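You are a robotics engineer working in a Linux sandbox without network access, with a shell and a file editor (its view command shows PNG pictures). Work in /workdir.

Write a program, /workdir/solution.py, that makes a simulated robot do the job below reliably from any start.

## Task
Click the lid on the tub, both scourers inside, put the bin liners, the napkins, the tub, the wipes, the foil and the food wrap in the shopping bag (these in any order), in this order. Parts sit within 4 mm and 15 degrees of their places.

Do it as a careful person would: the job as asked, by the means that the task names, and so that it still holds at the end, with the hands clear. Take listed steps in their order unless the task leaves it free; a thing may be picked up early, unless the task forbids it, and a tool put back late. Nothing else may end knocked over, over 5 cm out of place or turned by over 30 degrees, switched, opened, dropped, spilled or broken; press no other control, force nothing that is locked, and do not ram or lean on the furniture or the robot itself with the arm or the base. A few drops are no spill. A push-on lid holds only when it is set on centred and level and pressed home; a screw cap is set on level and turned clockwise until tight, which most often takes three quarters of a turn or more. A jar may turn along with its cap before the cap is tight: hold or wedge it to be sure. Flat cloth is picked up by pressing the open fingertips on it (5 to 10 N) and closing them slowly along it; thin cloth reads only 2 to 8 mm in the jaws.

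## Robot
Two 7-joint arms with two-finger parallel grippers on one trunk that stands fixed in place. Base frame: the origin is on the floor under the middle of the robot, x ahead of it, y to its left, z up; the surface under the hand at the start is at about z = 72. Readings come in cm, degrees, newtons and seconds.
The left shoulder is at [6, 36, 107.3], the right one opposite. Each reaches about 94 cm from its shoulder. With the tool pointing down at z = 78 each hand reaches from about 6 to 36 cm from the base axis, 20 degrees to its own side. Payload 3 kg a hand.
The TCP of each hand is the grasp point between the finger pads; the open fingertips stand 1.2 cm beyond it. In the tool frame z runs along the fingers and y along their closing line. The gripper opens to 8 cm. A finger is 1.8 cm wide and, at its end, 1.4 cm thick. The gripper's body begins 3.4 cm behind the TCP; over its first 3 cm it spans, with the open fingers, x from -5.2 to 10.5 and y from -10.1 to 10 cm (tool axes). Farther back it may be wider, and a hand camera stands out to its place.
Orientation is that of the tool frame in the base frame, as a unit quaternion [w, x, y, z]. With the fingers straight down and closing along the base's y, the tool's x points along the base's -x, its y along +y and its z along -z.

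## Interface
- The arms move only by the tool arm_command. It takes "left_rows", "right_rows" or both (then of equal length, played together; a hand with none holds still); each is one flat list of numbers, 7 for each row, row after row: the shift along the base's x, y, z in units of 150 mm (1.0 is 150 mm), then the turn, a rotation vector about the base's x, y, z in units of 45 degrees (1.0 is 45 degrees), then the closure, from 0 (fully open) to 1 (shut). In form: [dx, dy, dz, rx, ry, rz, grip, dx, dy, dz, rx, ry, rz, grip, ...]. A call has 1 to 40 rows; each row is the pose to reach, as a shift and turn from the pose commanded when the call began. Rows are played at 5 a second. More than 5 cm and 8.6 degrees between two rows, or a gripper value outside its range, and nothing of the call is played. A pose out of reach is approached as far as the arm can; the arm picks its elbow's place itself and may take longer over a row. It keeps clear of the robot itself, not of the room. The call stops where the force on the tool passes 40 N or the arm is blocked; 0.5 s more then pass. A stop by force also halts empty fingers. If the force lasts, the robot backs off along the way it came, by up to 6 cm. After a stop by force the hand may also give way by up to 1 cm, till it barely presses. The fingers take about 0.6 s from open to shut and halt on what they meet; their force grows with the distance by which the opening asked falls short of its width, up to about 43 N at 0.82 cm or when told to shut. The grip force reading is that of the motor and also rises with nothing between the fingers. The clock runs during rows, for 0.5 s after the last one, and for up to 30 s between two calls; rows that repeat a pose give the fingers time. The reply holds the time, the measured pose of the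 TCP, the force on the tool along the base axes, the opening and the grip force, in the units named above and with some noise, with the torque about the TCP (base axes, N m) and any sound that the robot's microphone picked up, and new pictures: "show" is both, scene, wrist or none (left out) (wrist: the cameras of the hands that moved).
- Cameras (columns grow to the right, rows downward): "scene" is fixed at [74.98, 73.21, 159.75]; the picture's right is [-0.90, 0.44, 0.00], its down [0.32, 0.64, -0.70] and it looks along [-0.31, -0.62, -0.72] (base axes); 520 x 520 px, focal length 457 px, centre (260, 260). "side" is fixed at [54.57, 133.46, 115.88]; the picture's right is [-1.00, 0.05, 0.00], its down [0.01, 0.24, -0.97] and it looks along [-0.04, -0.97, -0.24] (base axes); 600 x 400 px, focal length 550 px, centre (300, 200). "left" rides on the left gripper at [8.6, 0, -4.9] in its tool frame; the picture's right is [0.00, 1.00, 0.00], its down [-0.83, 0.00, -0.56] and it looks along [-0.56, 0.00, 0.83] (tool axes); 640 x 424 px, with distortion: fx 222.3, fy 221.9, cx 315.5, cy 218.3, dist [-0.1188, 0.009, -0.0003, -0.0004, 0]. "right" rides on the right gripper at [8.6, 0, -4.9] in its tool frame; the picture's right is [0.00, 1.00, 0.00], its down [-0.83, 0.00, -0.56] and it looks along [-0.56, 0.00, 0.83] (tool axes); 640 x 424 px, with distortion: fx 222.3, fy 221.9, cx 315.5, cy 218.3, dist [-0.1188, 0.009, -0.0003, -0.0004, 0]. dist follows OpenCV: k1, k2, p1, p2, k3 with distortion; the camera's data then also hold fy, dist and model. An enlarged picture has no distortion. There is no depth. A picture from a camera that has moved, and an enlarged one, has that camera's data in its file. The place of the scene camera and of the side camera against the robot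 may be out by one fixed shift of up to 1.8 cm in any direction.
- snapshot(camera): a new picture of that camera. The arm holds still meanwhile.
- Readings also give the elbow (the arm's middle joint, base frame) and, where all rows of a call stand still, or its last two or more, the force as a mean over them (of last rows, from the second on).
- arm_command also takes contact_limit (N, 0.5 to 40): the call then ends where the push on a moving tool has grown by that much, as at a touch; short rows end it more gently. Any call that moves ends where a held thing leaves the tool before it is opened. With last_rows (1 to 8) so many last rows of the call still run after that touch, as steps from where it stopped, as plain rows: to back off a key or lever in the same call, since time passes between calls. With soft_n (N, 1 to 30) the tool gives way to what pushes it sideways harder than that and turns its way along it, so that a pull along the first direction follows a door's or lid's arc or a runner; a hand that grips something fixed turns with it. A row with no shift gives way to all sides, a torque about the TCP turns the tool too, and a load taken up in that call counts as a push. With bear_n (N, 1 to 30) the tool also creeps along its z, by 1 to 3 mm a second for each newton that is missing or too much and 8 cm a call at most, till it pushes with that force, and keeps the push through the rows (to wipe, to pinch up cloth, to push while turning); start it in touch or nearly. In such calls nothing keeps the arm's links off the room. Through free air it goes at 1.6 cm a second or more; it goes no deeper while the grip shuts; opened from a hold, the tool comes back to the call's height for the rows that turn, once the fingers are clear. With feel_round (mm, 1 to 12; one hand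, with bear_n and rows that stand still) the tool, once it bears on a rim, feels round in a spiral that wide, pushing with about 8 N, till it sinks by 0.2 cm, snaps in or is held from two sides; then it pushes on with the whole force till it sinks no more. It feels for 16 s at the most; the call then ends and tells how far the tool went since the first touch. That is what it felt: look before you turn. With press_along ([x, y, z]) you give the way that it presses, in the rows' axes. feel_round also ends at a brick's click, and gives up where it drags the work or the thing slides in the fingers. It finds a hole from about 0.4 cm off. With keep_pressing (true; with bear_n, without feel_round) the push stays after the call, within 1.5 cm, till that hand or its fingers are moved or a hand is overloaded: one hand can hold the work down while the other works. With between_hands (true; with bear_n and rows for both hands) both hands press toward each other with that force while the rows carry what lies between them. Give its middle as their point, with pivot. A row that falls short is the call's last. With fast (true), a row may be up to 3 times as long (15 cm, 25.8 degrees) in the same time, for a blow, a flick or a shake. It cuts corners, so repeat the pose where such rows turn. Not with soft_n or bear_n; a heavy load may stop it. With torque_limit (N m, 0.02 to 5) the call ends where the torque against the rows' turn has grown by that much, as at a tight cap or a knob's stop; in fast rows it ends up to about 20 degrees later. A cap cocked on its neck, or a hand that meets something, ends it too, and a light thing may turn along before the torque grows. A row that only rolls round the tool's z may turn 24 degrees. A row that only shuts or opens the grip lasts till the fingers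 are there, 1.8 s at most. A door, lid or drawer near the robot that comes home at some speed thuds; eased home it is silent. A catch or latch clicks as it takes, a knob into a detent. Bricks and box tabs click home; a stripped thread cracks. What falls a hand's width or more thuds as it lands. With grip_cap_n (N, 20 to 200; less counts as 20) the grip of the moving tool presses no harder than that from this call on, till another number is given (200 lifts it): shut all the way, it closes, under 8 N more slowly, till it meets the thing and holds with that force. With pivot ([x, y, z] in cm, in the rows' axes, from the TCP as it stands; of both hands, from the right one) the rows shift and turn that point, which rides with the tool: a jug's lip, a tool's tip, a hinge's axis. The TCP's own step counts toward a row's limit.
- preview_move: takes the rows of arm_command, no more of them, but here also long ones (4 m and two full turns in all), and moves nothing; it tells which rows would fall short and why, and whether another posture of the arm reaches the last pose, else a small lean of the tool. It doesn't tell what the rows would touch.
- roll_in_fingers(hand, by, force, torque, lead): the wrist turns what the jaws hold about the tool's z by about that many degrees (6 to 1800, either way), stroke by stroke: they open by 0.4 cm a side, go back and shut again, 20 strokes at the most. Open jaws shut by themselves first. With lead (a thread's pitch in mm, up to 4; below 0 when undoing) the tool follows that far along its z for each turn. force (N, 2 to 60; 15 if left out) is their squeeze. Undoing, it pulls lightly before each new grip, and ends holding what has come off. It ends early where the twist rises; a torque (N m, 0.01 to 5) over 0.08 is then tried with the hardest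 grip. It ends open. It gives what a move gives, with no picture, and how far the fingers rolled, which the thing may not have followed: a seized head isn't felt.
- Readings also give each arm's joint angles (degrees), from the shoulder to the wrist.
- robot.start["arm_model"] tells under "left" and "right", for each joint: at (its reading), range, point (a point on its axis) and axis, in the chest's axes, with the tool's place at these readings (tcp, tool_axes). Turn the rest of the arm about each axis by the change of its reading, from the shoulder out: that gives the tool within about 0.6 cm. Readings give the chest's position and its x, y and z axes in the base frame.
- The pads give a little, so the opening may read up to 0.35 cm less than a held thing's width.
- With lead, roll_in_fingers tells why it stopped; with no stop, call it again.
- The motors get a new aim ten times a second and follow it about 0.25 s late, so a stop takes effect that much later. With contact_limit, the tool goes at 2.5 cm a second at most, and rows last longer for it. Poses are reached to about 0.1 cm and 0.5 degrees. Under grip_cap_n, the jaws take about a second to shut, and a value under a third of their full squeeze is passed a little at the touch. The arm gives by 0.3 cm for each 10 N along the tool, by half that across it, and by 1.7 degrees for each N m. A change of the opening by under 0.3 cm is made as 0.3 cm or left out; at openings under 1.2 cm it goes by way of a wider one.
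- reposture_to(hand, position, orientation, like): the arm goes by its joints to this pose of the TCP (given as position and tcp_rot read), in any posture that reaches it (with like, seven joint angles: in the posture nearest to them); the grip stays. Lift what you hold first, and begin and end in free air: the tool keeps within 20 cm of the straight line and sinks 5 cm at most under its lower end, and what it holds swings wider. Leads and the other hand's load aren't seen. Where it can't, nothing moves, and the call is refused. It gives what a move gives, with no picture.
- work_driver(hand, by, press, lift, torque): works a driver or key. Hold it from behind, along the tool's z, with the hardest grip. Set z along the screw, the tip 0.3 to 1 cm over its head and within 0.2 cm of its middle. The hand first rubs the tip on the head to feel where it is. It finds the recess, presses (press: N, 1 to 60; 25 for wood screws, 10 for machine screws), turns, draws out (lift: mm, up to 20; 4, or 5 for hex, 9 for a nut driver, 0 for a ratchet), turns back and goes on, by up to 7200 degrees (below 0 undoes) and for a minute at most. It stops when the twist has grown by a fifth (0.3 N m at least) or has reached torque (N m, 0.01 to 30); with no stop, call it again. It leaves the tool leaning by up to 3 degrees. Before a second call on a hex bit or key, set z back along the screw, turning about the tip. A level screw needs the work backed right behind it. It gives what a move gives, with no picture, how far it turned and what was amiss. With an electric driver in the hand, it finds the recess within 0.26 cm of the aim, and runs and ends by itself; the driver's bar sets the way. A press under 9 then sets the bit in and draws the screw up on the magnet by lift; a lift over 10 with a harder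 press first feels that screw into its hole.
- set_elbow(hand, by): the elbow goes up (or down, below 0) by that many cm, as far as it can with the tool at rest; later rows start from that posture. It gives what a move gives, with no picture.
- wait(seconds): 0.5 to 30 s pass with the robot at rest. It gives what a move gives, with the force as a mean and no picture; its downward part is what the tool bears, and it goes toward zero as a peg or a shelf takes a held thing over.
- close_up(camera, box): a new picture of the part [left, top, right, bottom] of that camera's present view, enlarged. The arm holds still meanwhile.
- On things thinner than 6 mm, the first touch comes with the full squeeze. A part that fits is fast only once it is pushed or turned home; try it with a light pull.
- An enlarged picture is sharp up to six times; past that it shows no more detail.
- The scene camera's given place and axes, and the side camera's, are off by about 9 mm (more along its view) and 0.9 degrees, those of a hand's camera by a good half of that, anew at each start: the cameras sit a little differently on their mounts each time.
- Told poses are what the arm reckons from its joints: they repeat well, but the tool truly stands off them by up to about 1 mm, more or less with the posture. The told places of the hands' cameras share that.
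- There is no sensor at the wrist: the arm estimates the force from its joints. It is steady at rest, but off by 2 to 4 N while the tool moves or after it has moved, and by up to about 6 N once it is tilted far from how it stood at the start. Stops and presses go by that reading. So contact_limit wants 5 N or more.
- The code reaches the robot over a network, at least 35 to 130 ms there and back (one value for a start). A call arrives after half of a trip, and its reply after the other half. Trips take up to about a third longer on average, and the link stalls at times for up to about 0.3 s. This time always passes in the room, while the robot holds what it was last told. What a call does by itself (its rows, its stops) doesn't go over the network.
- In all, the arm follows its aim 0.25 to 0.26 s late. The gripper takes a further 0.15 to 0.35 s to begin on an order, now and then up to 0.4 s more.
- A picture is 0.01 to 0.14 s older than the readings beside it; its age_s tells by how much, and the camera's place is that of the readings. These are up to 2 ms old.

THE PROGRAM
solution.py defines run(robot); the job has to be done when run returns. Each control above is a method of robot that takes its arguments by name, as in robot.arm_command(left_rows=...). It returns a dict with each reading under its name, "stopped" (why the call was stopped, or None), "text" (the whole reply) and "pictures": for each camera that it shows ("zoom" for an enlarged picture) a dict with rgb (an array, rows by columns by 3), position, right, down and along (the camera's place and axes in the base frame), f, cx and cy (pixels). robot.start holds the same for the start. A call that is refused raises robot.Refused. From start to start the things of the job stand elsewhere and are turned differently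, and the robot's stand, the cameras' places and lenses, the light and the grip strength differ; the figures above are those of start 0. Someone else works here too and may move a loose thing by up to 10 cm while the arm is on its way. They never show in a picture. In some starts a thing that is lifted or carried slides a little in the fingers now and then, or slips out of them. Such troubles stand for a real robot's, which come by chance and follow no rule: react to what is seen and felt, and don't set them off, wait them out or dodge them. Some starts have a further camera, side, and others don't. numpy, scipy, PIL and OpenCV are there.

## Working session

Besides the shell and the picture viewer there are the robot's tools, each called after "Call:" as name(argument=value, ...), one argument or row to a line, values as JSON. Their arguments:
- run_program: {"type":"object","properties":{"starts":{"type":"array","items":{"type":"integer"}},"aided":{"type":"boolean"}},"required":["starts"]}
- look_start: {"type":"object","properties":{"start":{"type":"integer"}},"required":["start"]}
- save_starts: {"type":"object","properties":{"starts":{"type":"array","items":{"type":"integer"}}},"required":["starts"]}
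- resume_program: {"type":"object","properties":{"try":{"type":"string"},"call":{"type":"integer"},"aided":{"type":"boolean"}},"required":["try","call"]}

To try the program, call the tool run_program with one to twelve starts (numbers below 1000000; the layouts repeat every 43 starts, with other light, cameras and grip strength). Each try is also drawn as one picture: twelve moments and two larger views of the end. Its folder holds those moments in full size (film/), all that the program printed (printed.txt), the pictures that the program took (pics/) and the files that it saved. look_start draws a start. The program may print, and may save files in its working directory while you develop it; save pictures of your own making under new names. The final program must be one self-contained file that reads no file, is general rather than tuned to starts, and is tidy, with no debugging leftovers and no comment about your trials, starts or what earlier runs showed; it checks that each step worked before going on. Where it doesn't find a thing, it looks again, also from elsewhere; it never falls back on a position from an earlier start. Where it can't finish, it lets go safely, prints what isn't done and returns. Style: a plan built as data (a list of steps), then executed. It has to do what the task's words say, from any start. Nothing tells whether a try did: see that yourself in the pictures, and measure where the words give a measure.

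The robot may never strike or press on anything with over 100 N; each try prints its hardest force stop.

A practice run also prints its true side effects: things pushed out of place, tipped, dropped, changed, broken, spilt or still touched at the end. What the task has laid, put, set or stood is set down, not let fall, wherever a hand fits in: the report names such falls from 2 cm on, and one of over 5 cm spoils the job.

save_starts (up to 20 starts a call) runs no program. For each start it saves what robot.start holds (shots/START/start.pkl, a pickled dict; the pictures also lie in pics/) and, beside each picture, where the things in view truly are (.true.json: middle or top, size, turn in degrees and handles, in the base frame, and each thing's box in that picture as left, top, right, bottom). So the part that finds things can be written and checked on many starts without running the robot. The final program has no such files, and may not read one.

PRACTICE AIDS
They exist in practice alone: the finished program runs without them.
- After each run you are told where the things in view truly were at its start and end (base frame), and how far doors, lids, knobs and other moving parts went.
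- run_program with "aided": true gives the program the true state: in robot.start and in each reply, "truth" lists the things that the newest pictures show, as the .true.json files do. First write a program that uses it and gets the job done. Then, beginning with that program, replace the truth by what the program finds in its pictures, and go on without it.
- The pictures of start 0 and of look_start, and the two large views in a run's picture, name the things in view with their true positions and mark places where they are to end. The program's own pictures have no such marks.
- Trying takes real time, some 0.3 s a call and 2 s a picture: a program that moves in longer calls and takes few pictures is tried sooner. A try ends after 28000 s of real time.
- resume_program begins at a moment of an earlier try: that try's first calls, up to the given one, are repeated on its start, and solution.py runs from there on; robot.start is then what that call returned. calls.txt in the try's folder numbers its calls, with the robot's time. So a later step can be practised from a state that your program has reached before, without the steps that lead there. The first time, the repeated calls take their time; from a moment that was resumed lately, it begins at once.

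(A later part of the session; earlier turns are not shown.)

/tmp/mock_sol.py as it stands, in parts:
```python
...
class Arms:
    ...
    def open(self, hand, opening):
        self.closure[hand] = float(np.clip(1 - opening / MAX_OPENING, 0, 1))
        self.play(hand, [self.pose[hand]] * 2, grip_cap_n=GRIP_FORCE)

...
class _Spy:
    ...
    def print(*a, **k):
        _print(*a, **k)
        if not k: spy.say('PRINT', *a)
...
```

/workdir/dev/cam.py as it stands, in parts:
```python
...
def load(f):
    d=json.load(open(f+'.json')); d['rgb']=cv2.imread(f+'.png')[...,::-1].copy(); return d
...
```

```bash
cd /workdir; awk '/===== click_lid/,/===== fold/' runs/010_start3/log.txt | cut -c1-220; awk '/===== click_lid/,/===== fold/' runs/010_start8/log.txt | tail -18| cut -c1-220;  awk '/===== put_in_bag ..closed/,/===== put_in_bag ..napk/' runs/010_start3/log.txt | cut -c1-220
```

```text
#54 t=63.6 ===== click_lid []
#55 t=63.6 transfer 0.0s lid left c0.0 [39.7 34.4 74.2] y33 p0 r0 o8.0 0 step[0. 0.]
#56 t=66.8 l 12 [39.67, 34.48, 81.43] F [2.6, -1.5, 0.9] w 6.78  left joints allow a turn about the tool's z of: [250.0, -90.0]
#57 t=66.8 shot 9 left
#58 t=66.8 transfer 0.0s lid left c0.0 [39.7 34.4 74.2] y33 p0 r0 o8.0 0 step[0. 0.]
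#59 t=67.7 l 1 [39.66, 34.35, 81.35] F [1.3, -1.2, 1.2] w 6.78  left joints allow a turn about the tool's z of: [250.0, -90.0]
#60 t=69.1 l 2 [39.66, 34.35, 81.35] F [1.4, -1.2, 1.0] w 7.98  left joints allow a turn about the tool's z of: [250.0, -90.0]
#61 t=70.3 l 3 [39.77, 34.4, 77.75] F [-0.3, -1.3, 0.4] w 7.98  left joints allow a turn about the tool's z of: [290.0, -130.0]
#62 t=73.3 l 12 [39.7, 34.41, 74.25] F [1.0, -0.2, -0.1] w 7.98 {'contact_limit': 8} left joints allow a turn about the tool's z of: [300.0, -140.0]
#63 t=76.4 l 4 [39.71, 34.41, 74.24] F [1.6, -0.3, -0.5] w 5.34  left joints allow a turn about the tool's z of: [300.0, -140.0]
#64 t=78.2 l 6 [39.65, 34.4, 81.42] F [1.8, -0.5, 0.2] w 5.34  left joints allow a turn about the tool's z of: [240.0, -90.0]
#65 t=78.2 placement 0.0s lid left c0.2 [54.2 21.  75.7] y-43 p0 r0 o8.0 0 step[0. 0.]
#66 t=81.4 l 12 [54.21, 20.94, 82.9] F [1.9, -0.6, -0.6] w 5.34  left joints allow a turn about the tool's z of: [220.0, -190.0]
#67 t=81.4 shot 10 left
#68 t=81.4 placement 0.0s lid left c0.0 [54.2 21.  75.7] y-43 p0 r0 o8.0 0 step[0. 0.]
#69 t=82.4 l 1 [54.25, 21.04, 82.88] F [1.2, -1.4, -0.9] w 5.34  left joints allow a turn about the tool's z of: [220.0, -190.0]
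#70 t=84.8 l 6 [54.13, 21.02, 76.9] F [0.7, 0.5, -0.3] w 5.79  left joints allow a turn about the tool's z of: [230.0, -190.0]
#71 t=87.8 l 12 [54.33, 20.96, 75.74] F [-3.4, 2.0, 20.6] w 5.79 {'contact_limit': 25} left joints allow a turn about the tool's z of: [230.0, -190.0]
#72 t=90.2 l 2 [54.34, 20.96, 75.77] F [1.4, -0.2, -0.2] w 8.0  left joints allow a turn about the tool's z of: [230.0, -190.0]
#73 t=91.6 l 4 [54.12, 21.01, 78.32] F [0.8, -0.4, -0.4] w 8.0  left joints allow a turn about the tool's z of: [230.0, -190.0]
#74 t=92.8 l 3 [54.17, 21.03, 82.88] F [0.8, -1.9, 2.9] w 8.0  left joints allow a turn about the tool's z of: [220.0, -190.0]
#75 t=97.3 l 4 [54.17, 21.03, 82.89] F [0.8, -1.9, 3.1] w 0.0  left joints allow a turn about the tool's z of: [220.0, -190.0]
#76 t=98.3 l 2 [54.23, 20.97, 79.57] F [0.8, -0.5, 0.9] w 0.0  left joints allow a turn about the tool's z of: [230.0, -190.0]
#77 t=102.3 l 17 [54.24, 20.97, 77.53] F [-7.1, 2.3, 27.0] w 0.0 {'contact_limit': 38} left joints allow a turn about the tool's z of: [230.0, -190.0] heard: snap
#78 t=103.5 l 3 [54.12, 21.08, 81.86] F [2.0, -1.4, -0.7] w 0.0  left joints allow a turn about the tool's z of: [220.0, -190.0]
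#79 t=105.0 l 2 [54.12, 21.09, 81.85] F [1.9, -1.0, -0.3] w 8.0  left joints allow a turn about the tool's z of: [220.0, -190.0]
#79 t=105.0 PRINT clicked True
#80 t=105.0 shot 11 left
#80 t=105.0 ===== fold_handle_out []
#69 t=83.5 placement 0.0s lid left c0.3 [43.8 28.5 75.7] y-0 p-15 r0 o8.0 0 step[0. 0.]
#70 t=87.0 l 14 [43.87, 28.51, 82.93] F [-1.4, -1.3, 0.2] w 5.46  left joints allow a turn about the tool's z of: [280.0, -170.0]
#71 t=87.0 shot 11 left
#72 t=87.0 placement 0.0s lid left c0.1 [43.8 28.5 75.7] y-0 p-15 r0 o8.0 0 step[0. 0.]
#73 t=88.0 l 1 [43.83, 28.54, 82.96] F [-1.8, -1.1, 0.6] w 5.46  left joints allow a turn about the tool's z of: [280.0, -170.0]
#74 t=90.5 l 6 [43.72, 28.52, 76.83] F [-1.1, -2.3, 0.4] w 5.8  left joints allow a turn about the tool's z of: [170.0, -260.0]
#75 t=92.9 l 12 [43.75, 28.48, 76.36] F [-2.6, -1.1, 1.6] w 5.8 {'contact_limit': 25} left joints allow a turn about the tool's z of: [170.0, -260.0] stopped in row 9 (left hand): the force on the tool changed by as much
#76 t=94.3 l 2 [43.75, 28.48, 76.36] F [-2.3, -1.2, 0.9] w 8.0  left joints allow a turn about the tool's z of: [170.0, -260.0]
#77 t=95.5 l 3 [43.77, 28.54, 79.25] F [-1.3, -2.1, 0.6] w 8.0  left joints allow a turn about the tool's z of: [150.0, -260.0]
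#78 t=96.8 l 3 [43.79, 28.56, 82.83] F [-1.5, -1.0, 0.0] w 8.0  left joints allow a turn about the tool's z of: [280.0, -170.0]
#79 t=101.0 l 4 [43.79, 28.57, 82.87] F [-1.3, -1.2, 0.0] w 0.0  left joints allow a turn about the tool's z of: [280.0, -170.0]
#80 t=102.4 l 4 [43.8, 28.48, 79.65] F [0.9, -0.2, 2.4] w 0.0  left joints allow a turn about the tool's z of: [270.0, -160.0]
#81 t=106.0 l 18 [43.9, 28.42, 78.21] F [-2.1, -1.6, 6.5] w 0.0 {'contact_limit': 38} left joints allow a turn about the tool's z of: [270.0, -160.0] stopped in row 15 (left hand): the force on the tool passed its limit 
#82 t=107.6 l 4 [43.85, 28.51, 82.79] F [0.2, -2.2, 0.3] w 0.0  left joints allow a turn about the tool's z of: [280.0, -170.0]
#83 t=109.2 l 2 [43.86, 28.52, 82.8] F [0.1, -2.0, 0.5] w 8.0  left joints allow a turn about the tool's z of: [280.0, -170.0]
#83 t=109.2 PRINT clicked False
#84 t=109.2 shot 12 left
#84 t=109.2 ===== fold_handle_out []
#277 t=343.8 ===== put_in_bag ['closed tub']
#278 t=343.8 preview left hand would fall short: row 7, 8, 9, 10, 11 (row 7: the arm would meet the other arm; short by 2.3 cm and 11.0 degrees; no clear posture reaches the last pose from here; it does with the tool tur
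#279 t=343.8 preview left hand would fall short: row 7, 8, 9, 10, 11 (row 7: the arm would meet the other arm; short by 2.1 cm and 10.0 degrees; no clear posture reaches the last pose from here; it does with the tool tur
#280 t=343.8 transfer 1.4s closed tub right c0.8 [53.5 21.7 74.3] y137 p0 r0 o8.0 1.2 step[0. 0.]
#281 t=349.0 r 15 [53.49, 21.78, 98.08] F [-1.3, 1.8, 0.9] w 4.92  right joints allow a turn about the tool's z of: [210.0, -140.0]
#282 t=350.4 r 2 [53.62, 21.74, 98.02] F [0.0, 1.3, -1.1] w 8.0  right joints allow a turn about the tool's z of: [210.0, -140.0]
#283 t=350.4 shot 39 right
#284 t=350.4 preview left hand would fall short: row 1, 2, 3, 4, 5, 6, 7, 8, 9, 10, 11 (row 1: the arm would meet the other arm; short by 24.7 cm and 22.0 degrees; another posture of the arm reaches the last pose)
#285 t=350.4 transfer 1.3s closed tub right c0.8 [53.5 21.7 74.3] y137 p0 r0 o8.0 1.2 step[0. 0.]
#286 t=353.7 r 6 [53.43, 21.71, 81.48] F [-1.9, 1.1, 0.3] w 8.0  right joints allow a turn about the tool's z of: [220.0, -140.0]
#287 t=353.7 shot 40 right
#288 t=353.7 preview left hand would fall short: row 1, 2, 3, 4, 5, 6, 7, 8, 9, 10, 11 (row 1: the arm would meet the other arm; short by 11.0 cm and 10.0 degrees; no clear posture reaches the last pose from here; it doe
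#289 t=353.7 transfer 1.2s closed tub right c0.8 [53.5 21.7 74.3] y137 p0 r0 o8.0 1.2 step[0. 0.]
#290 t=355.9 r 1 [53.56, 21.75, 81.51] F [-0.9, 0.8, -1.2] w 8.0  right joints allow a turn about the tool's z of: [220.0, -140.0]
#291 t=356.9 r 2 [53.56, 21.75, 81.53] F [-0.8, 0.8, -1.2] w 8.0  right joints allow a turn about the tool's z of: [220.0, -140.0]
#292 t=358.1 r 3 [53.48, 21.7, 77.87] F [-1.6, 1.2, 0.1] w 8.0  right joints allow a turn about the tool's z of: [220.0, -140.0]
#293 t=361.1 r 12 [53.55, 21.76, 74.35] F [-1.3, 1.2, -0.5] w 8.0 {'contact_limit': 8} right joints allow a turn about the tool's z of: [220.0, -140.0]
#294 t=363.7 r 4 [53.54, 21.75, 74.35] F [-1.4, 1.1, -0.4] w 5.79  right joints allow a turn about the tool's z of: [220.0, -140.0]
#295 t=365.5 r 6 [53.5, 21.71, 81.47] F [-1.3, 0.0, 0.2] w 5.79  right joints allow a turn about the tool's z of: [220.0, -140.0] heard: pop
#296 t=365.5 placement 0.0s closed tub right c1.1 [ 42.5 -13.1  78.9] y164 p0 r0 o6.5 1.2 step[0.9 1.3]
#297 t=367.4 r 6 [53.55, 21.75, 97.97] F [-1.2, 1.4, -1.0] w 5.79  right joints allow a turn about the tool's z of: [210.0, -140.0]
#298 t=369.9 r 9 [43.41, -11.78, 98.03] F [-1.6, 0.4, -0.2] w 5.79  right joints allow a turn about the tool's z of: [290.0, -80.0]
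#299 t=369.9 shot 41 right
#300 t=369.9 placement 0.0s closed tub right c1.0 [ 42.5 -13.1  78.9] y164 p0 r0 o6.5 1.2 step[0.9 1.3]
#301 t=370.9 r 1 [43.54, -11.74, 98.02] F [-2.1, 0.7, -0.3] w 5.79  right joints allow a turn about the tool's z of: [260.0, -80.0]
#302 t=373.7 r 11 [42.5, -13.08, 80.06] F [-1.4, 1.1, -1.6] w 5.79  right joints allow a turn about the tool's z of: [300.0, -120.0]
#303 t=375.4 r 6 [42.51, -13.1, 78.91] F [-1.4, 1.0, 0.6] w 5.79 {'contact_limit': 8} right joints allow a turn about the tool's z of: [300.0, -120.0]
#304 t=376.8 r 2 [42.57, -13.09, 78.93] F [-1.2, 0.9, -0.1] w 6.5  right joints allow a turn about the tool's z of: [300.0, -120.0]
#305 t=378.0 r 3 [42.49, -13.06, 80.83] F [-0.5, 0.4, -1.2] w 6.5  right joints allow a turn about the tool's z of: [300.0, -120.0]
#306 t=379.0 r 2 [43.5, -11.69, 81.89] F [-1.3, -0.2, -0.9] w 6.5  right joints allow a turn about the tool's z of: [290.0, -120.0]
#307 t=380.8 r 6 [43.46, -11.83, 97.97] F [-0.7, 1.4, -0.4] w 6.5  right joints allow a turn about the tool's z of: [290.0, -80.0]
#308 t=380.8 shot 42 right
#308 t=380.8 ===== put_in_bag ['napkins']
```

```bash
cd /workdir; cat runs/010_start*/log.txt | grep preview | cut -d' ' -f3- | sed 's/[0-9.]\+/N/g' | cut -c1-200 | sort | uniq -c | sort -rn | head -20; grep -m3 preview runs/010_start0/log.txt
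```

```text
    110 preview right hand would fall short: row N, N, N, N (row N: joint N, N at its end (N is at the shoulder); short by N cm and N degrees; another posture of the arm reaches the last pose)
     97 preview right hand would fall short: row N, N, N, N (row N: the arm would meet the other arm; short by N cm and N degrees; another posture of the arm reaches the last pose)
     95 preview left hand would fall short: row N, N, N, N (row N: joint N, N at its end (N is at the shoulder); short by N cm and N degrees; another posture of the arm reaches the last pose)
     94 preview left hand would fall short: row N, N, N, N, N, N, N, N, N (row N: joint N at its end (N is at the shoulder); short by N cm and N degrees; another posture of the arm reaches the last pose)
     91 preview left hand would fall short: row N, N, N, N (row N: the arm would meet the other arm; short by N cm and N degrees; no clear posture reaches the last pose from here; it does with the tool turned
     87 preview right hand would fall short: row N, N, N, N (row N: joint N at its end (N is at the shoulder); short by N cm and N degrees; another posture of the arm reaches the last pose)
     86 preview right hand would fall short: row N, N, N, N (row N: the arm would meet the other arm; short by N cm and N degrees; no clear posture reaches the last pose from here; it does with the tool turne
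     44 preview left hand would fall short: row N, N, N, N (row N: joint N at its end (N is at the shoulder); short by N cm and N degrees; another posture of the arm reaches the last pose)
     33 preview right hand would fall short: row N, N, N, N, N, N (row N: joint N at its end (N is at the shoulder); short by N cm and N degrees; another posture of the arm reaches the last pose)
     24 preview right hand would fall short: row N, N, N, N, N, N (row N: joint N, N at its end (N is at the shoulder); short by N cm and N degrees; another posture of the arm reaches the last pose)
     14 preview right hand would fall short: row N, N, N, N, N, N, N, N, N (row N: joint N, N at its end (N is at the shoulder); short by N cm and N degrees; another posture of the arm reaches the last pose)
     12 preview left hand would fall short: row N, N, N, N (row N: the arm would meet the other arm; short by N cm and N degrees; no clear posture reaches the last pose from here)
     11 preview left hand would fall short: row N, N, N, N, N, N, N, N, N (row N: joint N at its end (N is at the shoulder); short by N cm and N degrees; no clear posture reaches the last pose from here; it d
     10 preview left hand would fall short: row N, N, N, N, N, N (row N: joint N at its end (N is at the shoulder); short by N cm and N degrees; another posture of the arm reaches the last pose)
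      9 preview left hand would fall short: row N, N, N, N, N (row N: the arm would meet the other arm; short by N cm and N degrees; no clear posture reaches the last pose from here; it does with the tool tur
      8 preview right hand would fall short: row N, N, N, N, N (row N: the arm would meet the other arm; short by N cm and N degrees; no clear posture reaches the last pose from here; it does with the tool tu
      8 preview left hand would fall short: row N, N, N, N, N, N (row N: the arm would meet the other arm; short by N cm and N degrees; another posture of the arm reaches the last pose)
      6 preview right hand would fall short: row N, N, N, N, N, N, N, N, N (row N: joint N at its end (N is at the shoulder); short by N cm and N degrees; another posture of the arm reaches the last pose)
      6 preview left hand would fall short: row N, N, N, N, N (row N: the arm would meet the other arm; short by N cm and N degrees; another posture of the arm reaches the last pose)
      6 preview left hand would fall short: row N, N, N, N (row N: the arm would meet the other arm; short by N cm and N degrees; another posture of the arm reaches the last pose)
#91 t=122.9 preview right hand would fall short: row 7, 8, 9, 10 (row 7: the arm would meet the other arm; short by 13.3 cm and 15.0 degrees; another posture of the arm reaches the last pose)
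#92 t=122.9 preview right hand would fall short: row 6, 7, 8, 9 (row 6: the arm would meet the other arm; short by 8.4 cm and 9.0 degrees; another posture of the arm reaches the last pose)
#93 t=122.9 preview right hand would fall short: row 7, 8, 9, 10 (row 7: the arm would meet the other arm; short by 13.2 cm and 16.0 degrees; another posture of the arm reaches the last pose)
```

```bash
cd /workdir; for s in 0 1 8 10 14 17 27; do echo "--- $s"; awk '/===== click_lid/,/===== fold/' runs/010_start$s/log.txt | grep -E "contact_limit|heard" | tail -3 | sed -E 's/(left|right) joints allow[^]]*\]//' | cut -c1-260;  awk '/===== put_in_bag ..closed/,/===== put_in_bag ..napk/' runs/010_start$s/log.txt | grep -A2 -m1 contact_limit | sed -E 's/(left|right) joints allow[^]]*\]//' | cut -c1-220; grep "transfer.*closed" runs/010_start$s/log.txt | tail -1; done
```

```text
--- 0
#62 t=77.7 l 12 [59.6, 31.73, 74.21] F [-1.7, -0.6, -0.6] w 7.96 {'contact_limit': 8} 
#71 t=91.0 l 12 [80.54, 26.06, 75.61] F [-4.0, 0.4, 12.4] w 5.79 {'contact_limit': 25}  heard: snap
#477 t=407.3 transfer 0.8s closed tub None
--- 1
#103 t=119.2 l 12 [42.09, 35.11, 74.24] F [0.2, -0.3, 2.4] w 8.0 {'contact_limit': 8} 
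#112 t=132.9 l 12 [35.88, 13.42, 75.3] F [0.2, 1.6, 16.1] w 5.8 {'contact_limit': 25} 
#118 t=146.2 l 17 [35.87, 13.33, 77.97] F [0.3, -0.2, 2.4] w 0.0 {'contact_limit': 38}  stopped in row 17 (left hand): the force on the tool changed by as much as was asked; the commanded pose now lies on the row's line, as far along as the tool go
#275 t=331.8 r 12 [36.04, 14.35, 74.31] F [-1.1, 0.1, -0.4] w 7.98 {'contact_limit': 8} 
#276 t=334.2 r 4 [36.04, 14.35, 74.32] F [-0.4, 0.4, -0.4] w 5.82  
#277 t=336.0 r 6 [35.96, 14.22, 81.48] F [0.2, 1.3, -1.5] w 5.82  
#271 t=324.4 transfer 0.9s closed tub right c2.0 [36.  14.3 74.3] y80 p0 r0 o8.0 1.2 step[0. 0.]
--- 8
#66 t=79.1 l 12 [50.0, 40.96, 74.17] F [-0.2, 0.4, 3.5] w 8.0 {'contact_limit': 8} 
#75 t=92.9 l 12 [43.75, 28.48, 76.36] F [-2.6, -1.1, 1.6] w 5.8 {'contact_limit': 25}  stopped in row 9 (left hand): the force on the tool changed by as much as was asked; the commanded pose now lies on the row's line, as far along as the tool got
#81 t=106.0 l 18 [43.9, 28.42, 78.21] F [-2.1, -1.6, 6.5] w 0.0 {'contact_limit': 38}  stopped in row 15 (left hand): the force on the tool passed its limit at 41 N (the readings are from after the stop); the commanded pose is now the measured one
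#229 t=291.3 r 12 [43.61, 28.33, 74.23] F [0.2, 1.0, 2.3] w 8.0 {'contact_limit': 8} 
#230 t=293.7 r 4 [43.62, 28.33, 74.25] F [0.3, 1.0, 2.3] w 5.84  
#231 t=295.5 r 6 [43.6, 28.25, 81.52] F [1.6, 2.0, -0.3] w 5.84  
#225 t=283.4 transfer 1.5s closed tub right c2.4 [43.6 28.3 74.3] y0 p0 r0 o8.0 0 step[0. 0.]
--- 10
#86 t=99.2 l 12 [63.86, 49.54, 74.17] F [1.1, -0.5, 0.3] w 7.99 {'contact_limit': 8} 
#99 t=116.7 l 12 [33.9, 66.13, 76.07] F [0.5, 0.1, 1.7] w 5.8 {'contact_limit': 25}  stopped in row 10 (left hand): the force on the tool changed by as much as was asked; the commanded pose now lies on the row's line, as far along as the tool go
#105 t=128.1 l 18 [35.15, 66.24, 77.93] F [0.0, 0.5, 4.8] w 0.9 {'contact_limit': 38}  stopped in row 17 (left hand): the force on the tool passed its limit at 42 N (the readings are from after the stop); the commanded pose is now the measured one
#214 t=286.1 l 12 [34.76, 66.05, 74.25] F [0.2, -0.7, 1.1] w 7.97 {'contact_limit': 8} 
#215 t=287.8 l 4 [34.81, 66.09, 74.25] F [0.3, -0.2, -0.8] w 5.8  
#216 t=289.6 l 6 [34.73, 66.06, 81.55] F [1.0, -0.7, -2.9] w 5.8  
#210 t=279.5 transfer 0.7s closed tub left c0.0 [34.8 66.1 74.3] y0 p0 r0 o8.0 0 step[0. 0.]
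--- 14
#170 t=182.6 l 12 [68.8, 24.9, 74.2] F [-1.1, -1.2, 0.1] w 8.01 {'contact_limit': 8} 
#179 t=197.2 l 12 [77.3, 13.45, 76.14] F [-7.2, 0.7, 21.3] w 5.76 {'contact_limit': 25} 
#185 t=210.7 l 17 [77.16, 13.51, 77.64] F [-5.4, 0.9, 18.6] w 0.0 {'contact_limit': 38}  heard: snap
#428 t=458.5 l 12 [78.0, 14.55, 74.37] F [-1.4, -0.9, 0.6] w 7.99 {'contact_limit': 8} 
#429 t=460.9 l 4 [77.99, 14.54, 74.36] F [-1.3, -1.0, 0.5] w 5.81  
#430 t=462.7 l 6 [77.93, 14.52, 81.54] F [-0.6, -1.4, -0.9] w 5.8   heard: pop
#424 t=450.4 transfer 1.7s closed tub left c0.1 [78.  14.5 74.3] y60 p0 r0 o8.0 1.2 step[0. 0.]
--- 17
#110 t=152.3 l 12 [55.86, -1.17, 74.25] F [-0.7, 0.0, 0.8] w 7.94 {'contact_limit': 8} 
#119 t=165.2 l 12 [47.03, -14.31, 75.97] F [-5.3, 5.8, 23.2] w 5.81 {'contact_limit': 25} 
#125 t=180.1 l 18 [47.03, -14.25, 77.47] F [-4.9, 4.8, 24.5] w 0.0 {'contact_limit': 38}  heard: snap
#236 t=355.7 r 12 [46.92, -14.4, 74.25] F [2.2, 1.0, -0.7] w 8.01 {'contact_limit': 8} 
#237 t=358.6 r 4 [46.92, -14.39, 74.25] F [2.4, 0.9, -0.8] w 5.81  
#238 t=360.4 r 6 [46.88, -14.45, 81.45] F [0.9, 0.6, 0.4] w 5.81   heard: pop
#232 t=349.3 transfer 0.0s closed tub right c0.0 [ 46.9 -14.4  74.3] y29 p0 r0 o8.0 0 step[0. 0.]
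--- 27
#93 t=124.0 l 12 [44.68, 8.89, 74.2] F [-0.8, 0.9, -0.1] w 8.0 {'contact_limit': 8} 
#102 t=136.2 l 12 [52.33, -2.92, 75.67] F [-2.1, 3.4, 15.3] w 5.79 {'contact_limit': 25}  heard: snap
#218 t=306.0 r 12 [52.91, -1.88, 74.32] F [-1.4, 1.4, -0.8] w 8.0 {'contact_limit': 8} 
#219 t=308.3 r 4 [52.91, -1.88, 74.33] F [-1.4, 1.6, -1.1] w 5.79  
#220 t=310.1 r 6 [52.85, -1.9, 81.49] F [-1.5, 1.4, -1.2] w 5.79   heard: pop
#214 t=298.2 transfer 1.1s closed tub right c2.0 [52.9 -1.9 74.3] y60 p0 r0 o8.0 1.2 step[0. 0.]
```

```bash
cd /workdir; cat runs/007_start*/printed.txt | cut -c1-250 | grep -A12 -E "tub lid" | tail -60; python3 - <<'EOF'
import pickle
for s in (3,8,10):
    S=pickle.load(open(f'/workdir/runs/010_start{s}/shots.pkl','rb'))
    print('--',s)
    for i,x in enumerate(S):
        if 'lid' in x['step'] or 'closed' in x['step']:
            print(i,x['step'][:12],x['pose']['at'],[(t['name'][:7],t['centre'],t.get('yaw'),t.get('tilt')) for t in x['truth'] if t['name'].startswith('tub')])
EOF
```

```text
    [('tub lid', [59.6, 31.8, 95.4], -167.0, 0)]
    [('tub', [80.5, 26.0, 73.0], -14.0, 0), ('tub lid', [80.5, 26.1, 78.3], 166.0, 0)]
t=64.5 left to [80.5 26.1 74.4] at [80.51, 26.09, 76.16] F[-1.0, 0.2, -1.0] w5.79 ff22.4 stop=stopped in row 9 (left hand): the force on the tool changed by as much as was asked; the commanded pose now lies on the row's line, as far along as the tool
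t=64.5 left to None at [80.51, 26.09, 76.16] F[-1.0, 0.2, -1.0] w5.79 ff22.4 stop=stopped in row 9 (left hand): the force on the tool changed by as much as was asked; the commanded pose now lies on the row's line, as far along as the tool got stopped
    [('tub', [80.5, 26.1, 73.0], -14.0, 0), ('tub lid', [80.5, 26.1, 75.5], 166.0, 0)]
t=67.0 left to None at [80.8, 26.01, 75.55] F[-8.2, 2.4, 24.3] w5.79 ff22.4 stop=None heard: snap
    [('tub', [80.8, 26.0, 73.0], -14.0, 0), ('tub lid', [80.8, 26.0, 74.9], 166.0, 0)]
    [('tub', [80.8, 26.0, 73.0], -14.0, 0), ('tub lid', [80.8, 26.0, 74.9], 166.0, 0)]
t=79.4 left to None at [80.8, 26.0, 77.48] F[-6.8, 0.3, 22.2] w0.8 ff0.2 stop=None
    [('tub', [80.7, 26.1, 73.0], -14.0, 0), ('steel scourer', [78.4, 26.7, 74.1], -174.0, 0), ('steel scourer', [83.1, 25.3, 74.1], 48.0, 0), ('tub lid', [80.7, 26.1, 74.9], 166.0, 0)]
{'stopped': None, 'text': 'left hand would fall short: row 2 (row 2: joint 7 at its end (1 is at the shoulder); short by 28.9 cm and 44.0 degrees; no clear posture reaches the last pose from here)', 'left hand would fall short': 'row 2 (row 2: joint 
t=9.9 left to None at [55.99, 52.41, 74.79] F[-0.9, 0.2, 1.0] w4.1 ff17.7 stop=None
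t=11.7 left to None at [55.98, 52.44, 96.04] F[-1.1, 0.4, -0.6] w4.1 ff17.8 stop=None
    [('steel scourer', [56.0, 52.5, 94.9], -117.0, 0), ('steel scourer', [53.5, 36.6, 73.7], -57.0, 0)]
t=18.9 left to [68.2 35.3 74.4] at [68.24, 35.27, 75.33] F[-0.3, 0.6, 0.7] w4.1 ff18.0 stop=stopped in row 4 (left hand): the force on the tool changed by as much as was asked; the commanded pose now lies on the row's line, as far along as the tool g
t=18.9 left to None at [68.24, 35.27, 75.33] F[-0.3, 0.6, 0.7] w4.1 ff18.0 stop=stopped in row 4 (left hand): the force on the tool changed by as much as was asked; the commanded pose now lies on the row's line, as far along as the tool got stopped i
    [('tub', [70.5, 36.2, 73.0], 23.0, 0), ('steel scourer', [68.3, 35.3, 74.2], -94.0, 0), ('steel scourer', [53.5, 36.6, 73.7], -57.0, 0)]
    [('tub', [70.5, 36.2, 73.0], 23.0, 0), ('steel scourer', [68.3, 35.3, 74.1], -94.0, 0), ('steel scourer', [53.5, 36.6, 73.7], -57.0, 0)]
t=33.0 left to None at [53.5, 36.64, 74.83] F[-2.3, 1.4, 0.3] w4.07 ff17.6 stop=None
t=34.8 left to None at [53.5, 36.54, 95.98] F[0.7, -0.3, -0.2] w4.07 ff18.7 stop=None
    [('steel scourer', [68.3, 35.3, 74.1], -94.0, 0), ('steel scourer', [53.5, 36.5, 94.8], -57.0, 0)]
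t=40.5 left to [72.6 37.1 74.4] at [72.55, 37.14, 75.32] F[-1.4, 0.1, -0.8] w4.07 ff18.7 stop=stopped in row 4 (left hand): the force on the tool changed by as much as was asked; the commanded pose now lies on the row's line, as far along as the tool
--
    [('tub lid', [73.3, 47.9, 95.0], -12.0, 0)]
    [('tub', [70.5, 36.2, 73.0], 23.0, 0), ('tub lid', [70.8, 36.4, 78.1], 23.0, 0)]
t=61.5 left to [70.7 36.3 74.4] at [70.73, 36.37, 76.44] F[-1.4, 0.9, 0.4] w5.81 ff20.9 stop=stopped in row 8 (left hand): the force on the tool changed by as much as was asked; the commanded pose now lies on the row's line, as far along as the tool 
t=61.5 left to None at [70.73, 36.37, 76.44] F[-1.4, 0.9, 0.4] w5.81 ff20.9 stop=stopped in row 8 (left hand): the force on the tool changed by as much as was asked; the commanded pose now lies on the row's line, as far along as the tool got stopped 
    [('tub', [70.6, 36.2, 73.0], 23.0, 0), ('tub lid', [70.7, 36.4, 75.5], 23.0, 0)]
t=64.3 left to None at [70.84, 36.29, 74.65] F[-3.1, 1.1, 12.4] w5.81 ff20.9 stop=None heard: snap
    [('tub', [70.7, 36.3, 73.0], 23.0, 0), ('tub lid', [70.7, 36.3, 74.9], 23.0, 0)]
    [('tub', [70.7, 36.3, 73.0], 23.0, 0), ('tub lid', [70.7, 36.3, 74.9], 23.0, 0)]
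t=76.5 left to None at [70.91, 36.32, 77.49] F[-7.8, 0.1, 27.6] w0.8 ff0.1 stop=None
    [('tub', [70.7, 36.3, 73.0], 23.0, 0), ('steel scourer', [68.5, 35.4, 74.1], -94.0, 0), ('steel scourer', [72.9, 37.3, 74.1], -33.0, 0), ('tub lid', [70.7, 36.3, 74.9], 23.0, 0)]
{'stopped': None, 'text': 'left hand would fall short: row 2 (row 2: joint 7 at its end (1 is at the shoulder); short by 28.1 cm and 43.0 degrees; no clear posture reaches the last pose from here)', 'left hand would fall short': 'row 2 (row 2: joint 
t=10.5 left to None at [61.2, 23.34, 74.36] F[-0.9, -0.5, 1.3] w4.09 ff19.0 stop=None
t=12.3 left to None at [61.17, 23.28, 96.04] F[-0.6, -0.9, 1.1] w4.09 ff18.9 stop=None
    [('steel scourer', [61.2, 23.2, 95.4], 30.0, 0), ('steel scourer', [33.4, 42.9, 73.7], -146.0, 0)]
t=19.1 left to [41.4 28.5 74.4] at [41.45, 28.56, 75.32] F[-0.6, -1.2, 0.5] w4.09 ff19.1 stop=stopped in row 4 (left hand): the force on the tool passed its limit at 40 N (the readings are from after the stop); the commanded pose is now the measured 
t=19.1 left to None at [41.45, 28.56, 75.32] F[-0.6, -1.2, 0.5] w4.09 ff19.1 stop=stopped in row 4 (left hand): the force on the tool passed its limit at 40 N (the readings are from after the stop); the commanded pose is now the measured one stops so
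    [('tub', [43.9, 28.5, 73.0], 180.0, 0), ('steel scourer', [41.5, 28.5, 74.7], 120.0, 3), ('steel scourer', [33.4, 42.9, 73.7], -146.0, 0)]
    [('tub', [43.9, 28.4, 73.0], 180.0, 0), ('steel scourer', [41.3, 28.5, 74.1], 124.0, 0), ('steel scourer', [33.4, 42.9, 73.7], -146.0, 0)]
t=34.6 left to None at [33.47, 42.91, 74.37] F[-0.2, -0.6, 1.9] w4.07 ff19.7 stop=None stops so far: 1, the hardest at 40 N
t=36.5 left to None at [33.32, 42.98, 96.02] F[-0.9, -0.4, 0.7] w4.07 ff20.6 stop=None stops so far: 1, the hardest at 40 N
    [('steel scourer', [41.3, 28.5, 74.1], 124.0, 0), ('steel scourer', [33.2, 42.9, 95.4], -146.0, 0)]
t=42.2 left to [46.2 28.5 74.4] at [46.22, 28.43, 75.32] F[-1.5, -0.1, 3.2] w4.07 ff19.6 stop=stopped in row 4 (left hand): the force on the tool changed by as much as was asked; the commanded pose now lies on the row's line, as far along as the tool
--
    [('tub lid', [50.1, 40.9, 95.3], -89.0, 0)]
    [('tub', [43.8, 28.4, 73.0], 180.0, 0), ('tub lid', [43.8, 28.5, 78.2], 0.0, 0)]
t=66.2 left to [43.8 28.5 74.4] at [43.77, 28.56, 75.58] F[0.5, 0.0, -0.4] w5.8 ff21.4 stop=stopped in row 9 (left hand): the force on the tool changed by as much as was asked; the commanded pose now lies on the row's line, as far along as the tool g
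t=66.2 left to None at [43.77, 28.56, 75.58] F[0.5, 0.0, -0.4] w5.8 ff21.4 stop=stopped in row 9 (left hand): the force on the tool changed by as much as was asked; the commanded pose now lies on the row's line, as far along as the tool got heard: sn
    [('tub', [43.8, 28.5, 73.1], 180.0, 0), ('tub lid', [43.8, 28.5, 74.9], 0.0, 0)]
t=68.0 left to [43.8 28.5 74. ] at [43.85, 28.48, 75.44] F[-0.3, 0.8, -0.2] w5.8 ff21.4 stop=stopped in row 6 (left hand): the force on the tool changed by as much as was asked; the commanded pose now lies on the row's line, as far along as the tool 
t=68.0 left to None at [43.85, 28.48, 75.44] F[-0.3, 0.8, -0.2] w5.8 ff21.4 stop=stopped in row 6 (left hand): the force on the tool changed by as much as was asked; the commanded pose now lies on the row's line, as far along as the tool got stops so
    [('tub', [43.8, 28.4, 73.1], 180.0, 0), ('tub lid', [43.8, 28.4, 74.9], 0.0, 0)]
    [('tub', [43.8, 28.5, 73.0], 180.0, 0), ('tub lid', [43.8, 28.5, 74.9], 0.0, 0)]
t=79.5 left to [43.8 28.5 76. ] at [43.89, 28.52, 77.51] F[-1.0, 0.3, 7.5] w0.79 ff0.1 stop=stopped in row 14 (left hand): the force on the tool passed its limit at 46 N (the readings are from after the stop); the commanded pose is now the measured o
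t=79.5 left to None at [43.89, 28.52, 77.51] F[-1.0, 0.3, 7.5] w0.79 ff0.1 stop=stopped in row 14 (left hand): the force on the tool passed its limit at 46 N (the readings are from after the stop); the commanded pose is now the measured one stops so 
    [('tub', [43.7, 28.4, 73.0], 180.0, 0), ('steel scourer', [41.4, 28.5, 74.1], 124.0, 0), ('steel scourer', [46.1, 28.4, 74.1], -147.0, 0), ('tub lid', [43.7, 28.4, 74.9], 0.0, 0)]
-- 3
9 click_lid [] [39.67 34.48 81.43] [('tub', [54.2, 21.0, 73.0], -43.0, 0), ('tub lid', [39.7, 34.4, 73.4], -147.0, 0)]
10 click_lid [] [54.21 20.94 82.9 ] [('tub', [54.2, 21.0, 73.0], -43.0, 0), ('tub lid', [54.2, 20.9, 82.1], 137.0, 0)]
11 click_lid [] [54.12 21.09 81.85] [('tub', [54.4, 20.9, 73.0], -43.0, 0), ('tub lid', [54.4, 20.9, 74.9], 137.0, 0)]
39 put_in_bag [ [53.62 21.74 98.02] [('tub', [54.4, 20.9, 73.0], -43.0, 0), ('tub lid', [54.4, 20.9, 74.9], 137.0, 0)]
40 put_in_bag [ [53.43 21.71 81.48] [('tub', [54.4, 20.9, 73.0], -43.0, 0), ('tub lid', [54.4, 20.9, 74.9], 137.0, 0)]
41 put_in_bag [ [ 43.41 -11.78  98.03] [('tub', [54.4, 20.8, 73.0], -43.0, 0), ('tub lid', [44.6, -12.1, 98.5], 164.0, 0)]
42 put_in_bag [ [ 43.46 -11.83  97.97] [('tub', [54.4, 20.8, 73.0], -43.0, 0), ('tub lid', [43.5, -13.3, 77.7], 164.0, 0)]
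-- 8
10 click_lid [] [50.   40.94 81.46] [('tub', [43.8, 28.5, 73.0], -180.0, 0), ('tub lid', [50.0, 41.0, 73.4], -89.0, 0)]
11 click_lid [] [43.87 28.51 82.93] [('tub', [43.8, 28.5, 73.0], -180.0, 0), ('tub lid', [43.7, 28.5, 82.1], 0.0, 0)]
12 click_lid [] [43.86 28.52 82.8 ] [('tub', [43.6, 28.3, 73.0], -180.0, 0), ('tub lid', [43.3, 27.8, 75.5], 0.0, 8)]
30 put_in_bag [ [43.54 28.31 97.91] [('tub', [43.6, 28.3, 73.0], -180.0, 0), ('tub lid', [43.3, 27.8, 75.5], 0.0, 8)]
31 put_in_bag [ [43.56 28.26 81.51] [('tub', [43.6, 28.3, 73.0], -180.0, 0), ('tub lid', [43.3, 27.8, 75.5], 0.0, 8)]
32 put_in_bag [ [44.53 -2.02 97.98] [('tub', [44.5, -2.0, 96.8], -23.0, 0), ('tub lid', [44.8, -2.1, 99.2], 157.0, 7)]
33 put_in_bag [ [44.66 -2.01 98.01] [('tub', [44.8, -2.8, 77.4], -23.0, 1), ('tub lid', [45.1, -3.0, 79.5], 156.0, 4)]
-- 10
13 click_lid [] [63.78 57.57 81.3 ] [('tub', [35.1, 66.1, 73.0], 0.0, 0), ('tub lid', [63.4, 48.4, 73.4], 69.0, 0)]
14 click_lid [] [33.95 66.06 97.99] [('tub', [35.1, 66.1, 73.0], 0.0, 0), ('tub lid', [35.2, 66.1, 97.2], 180.0, 1)]
15 click_lid [] [33.9  66.11 82.86] [('tub', [35.1, 66.1, 73.0], 0.0, 0), ('tub lid', [35.2, 66.1, 82.1], -180.0, 0)]
16 click_lid [] [33.92 66.05 82.8 ] [('tub', [34.8, 66.1, 73.0], 0.0, 0), ('tub lid', [35.0, 66.2, 75.2], -180.0, 3)]
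31 put_in_bag [ [34.76 66.1  97.97] [('tub', [34.8, 66.1, 73.0], 0.0, 0), ('tub lid', [35.0, 66.2, 75.2], -180.0, 3)]
32 put_in_bag [ [34.81 66.11 81.52] [('tub', [34.8, 66.1, 73.0], 0.0, 0), ('tub lid', [35.0, 66.2, 75.2], -180.0, 3)]
33 put_in_bag [ [39.61 32.97 97.98] [('tub', [39.5, 33.0, 96.7], 164.0, 0), ('tub lid', [39.3, 33.1, 99.0], -16.0, 3)]
34 put_in_bag [ [39.59 32.96 98.04] [('tub', [39.1, 32.5, 77.3], 165.0, 0), ('tub lid', [39.1, 32.6, 79.2], -15.0, 0)]
```

```bash
cd /workdir; python3 - <<'EOF'
import pickle,glob
for s in (1,14,17,27):
    S=pickle.load(open(f'/workdir/runs/010_start{s}/shots.pkl','rb'))
    print('--',s,len(S),len(glob.glob(f'/workdir/runs/010_start{s}/pics/*.png')))
    for i,x in enumerate(S):
        if 'lid' in x['step']:
            print(i,x['step'][:12],x['pose']['at'],[(t['name'][:7],t['centre'],t.get('yaw'),t.get('tilt')) for t in x['truth'] if t['name'].startswith(('tub','steel'))])
EOF
awk '/===== click_lid/,/===== fold/' runs/010_start1/log.txt | tail -14 | sed -E 's/(left|right) joints allow[^]]*\]//' | cut -c1-200; ls runs/010_start1/pics | head -70 | tr '\n' ' '
```

```text
-- 1 59 63
14 click_lid [] [42.09 35.1  81.42] [('tub', [35.8, 13.4, 73.0], -100.0, 0), ('steel s', [36.1, 15.8, 74.1], -179.0, 0), ('steel s', [35.4, 11.0, 74.1], -6.0, 0), ('tub lid', [42.1, 35.1, 73.4], -46.0, 0)]
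15 click_lid [] [35.75 13.38 82.87] [('tub', [35.8, 13.4, 73.0], -100.0, 0), ('steel s', [36.1, 15.8, 74.1], -179.0, 0), ('steel s', [35.4, 11.0, 74.1], -6.0, 0), ('tub lid', [35.8, 13.4, 82.1], -100.0, 0)]
16 click_lid [] [35.85 13.42 82.75] [('tub', [35.8, 13.1, 73.0], -100.0, 0), ('steel s', [36.2, 15.6, 74.1], -178.0, 0), ('steel s', [35.4, 10.7, 74.1], -5.0, 0), ('tub lid', [35.9, 13.3, 75.2], -99.0, 3)]
-- 14 88 92
26 click_lid [] [68.86 24.94 81.48] [('tub', [77.0, 13.6, 73.0], 60.0, 0), ('steel s', [75.8, 11.6, 74.1], -155.0, 0), ('steel s', [78.3, 15.9, 74.1], -125.0, 0), ('tub lid', [68.8, 24.9, 73.4], -34.0, 0)]
27 click_lid [] [77.02 13.65 82.86] [('tub', [77.0, 13.6, 73.0], 60.0, 0), ('steel s', [75.8, 11.6, 74.1], -155.0, 0), ('steel s', [78.3, 15.9, 74.1], -125.0, 0), ('tub lid', [77.0, 13.6, 81.9], -120.0, 0)]
28 click_lid [] [76.79 13.61 81.77] [('tub', [77.4, 13.5, 73.0], 60.0, 0), ('steel s', [76.2, 11.4, 74.1], -154.0, 0), ('steel s', [78.6, 15.5, 74.1], -127.0, 0), ('tub lid', [77.5, 13.5, 75.0], -120.0, 0)]
-- 17 64 68
16 click_lid [] [55.88 -1.17 81.4 ] [('tub', [46.9, -14.1, 73.0], 29.0, 0), ('steel s', [44.7, -15.3, 74.1], 136.0, 0), ('steel s', [49.1, -13.0, 74.1], -94.0, 0), ('tub lid', [55.8, -1.2, 73.4], -158.0, 0)]
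17 click_lid [] [ 46.86 -14.2   82.8 ] [('tub', [46.9, -14.1, 73.0], 29.0, 0), ('steel s', [44.7, -15.3, 74.1], 136.0, 0), ('steel s', [49.1, -13.0, 74.1], -94.0, 0), ('tub lid', [46.8, -14.3, 82.1], -151.0, 0)]
18 click_lid [] [ 46.77 -14.04  81.8 ] [('tub', [46.9, -14.4, 73.0], 29.0, 0), ('steel s', [44.8, -15.7, 74.1], 138.0, 0), ('steel s', [49.2, -13.3, 74.1], -95.0, 0), ('tub lid', [46.9, -14.4, 74.9], -151.0, 0)]
-- 27 61 65
13 click_lid [] [44.73  8.88 81.36] [('tub', [52.2, -2.8, 73.0], -120.0, 0), ('steel s', [53.3, -0.8, 74.1], 54.0, 0), ('steel s', [50.9, -5.0, 74.1], 169.0, 0), ('tub lid', [44.7, 8.9, 73.4], 79.0, 0)]
14 click_lid [] [52.2  -2.79 82.88] [('tub', [52.2, -2.8, 73.0], -120.0, 0), ('steel s', [53.3, -0.8, 74.1], 54.0, 0), ('steel s', [50.9, -5.0, 74.1], 169.0, 0), ('tub lid', [52.2, -2.9, 82.1], 60.0, 0)]
15 click_lid [] [52.16 -2.74 82.94] [('tub', [52.3, -2.9, 73.0], -120.0, 0), ('steel s', [53.4, -0.8, 74.1], 54.0, 0), ('steel s', [51.0, -5.0, 74.1], 169.0, 0), ('tub lid', [52.3, -2.9, 74.9], 60.0, 0)]
#110 t=127.6 l 1 [35.85, 13.37, 82.92] F [0.0, 0.2, 1.6] w 5.38  
#111 t=129.9 l 6 [35.81, 13.46, 76.85] F [-0.1, -0.1, 2.3] w 5.8  
#112 t=132.9 l 12 [35.88, 13.42, 75.3] F [0.2, 1.6, 16.1] w 5.8 {'contact_limit': 25} 
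#113 t=134.8 l 2 [35.87, 13.41, 75.35] F [0.7, 0.3, 2.4] w 8.0  
#114 t=136.1 l 4 [35.7, 13.39, 78.76] F [-0.2, -0.4, -0.6] w 8.0  
#115 t=137.3 l 3 [35.83, 13.46, 82.95] F [-1.8, -0.4, 0.1] w 8.0  
#116 t=141.1 l 4 [35.82, 13.47, 82.94] F [-1.9, -0.3, 0.2] w 0.0  
#117 t=142.1 l 2 [35.78, 13.3, 79.56] F [0.0, 1.0, 2.5] w 0.0  
#118 t=146.2 l 17 [35.87, 13.33, 77.97] F [0.3, -0.2, 2.4] w 0.0 {'contact_limit': 38}  stopped in row 17 (left hand): the force on the tool changed by as much as was asked; the commanded pose now lie
#119 t=147.4 l 3 [35.82, 13.43, 82.74] F [0.5, 0.5, 0.9] w 0.0  
#120 t=149.0 l 2 [35.85, 13.42, 82.75] F [0.5, -0.2, 0.4] w 7.98  
#120 t=149.0 PRINT clicked False
#121 t=149.0 shot 16 left
#121 t=149.0 ===== fold_handle_out []
000_left.json 000_left.png 000_right.json 000_right.png 000_scene.json 000_scene.png 000_side.json 000_side.png 004_left.json 004_left.png 009_right.json 009_right.png 013_right.json 013_right.png 016_right.json 016_right.png 029_right.json 029_right.png 038_right.json 038_right.png 058_left.json 058_left.png 062_left.json 062_left.png 074_left.json 074_left.png 084_left.json 084_left.png 087_left.json 087_left.png 101_left.json 101_left.png 104_left.json 104_left.png 113_left.json 113_left.png 117_left.json 117_left.png 129_left.json 129_left.png 144_left.json 144_left.png 149_left.json 149_left.png 162_left.json 162_left.png 187_left.json 187_left.png 191_left.json 191_left.png 195_right.json 195_right.png 200_right.json 200_right.png 203_right.json 203_right.png 216_right.json 216_right.png 226_right.json 226_right.png 230_right.json 230_right.png 234_right.json 234_right.png 246_right.json 246_right.png 256_right.json 256_right.png 260_right.json 260_right.png 
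```

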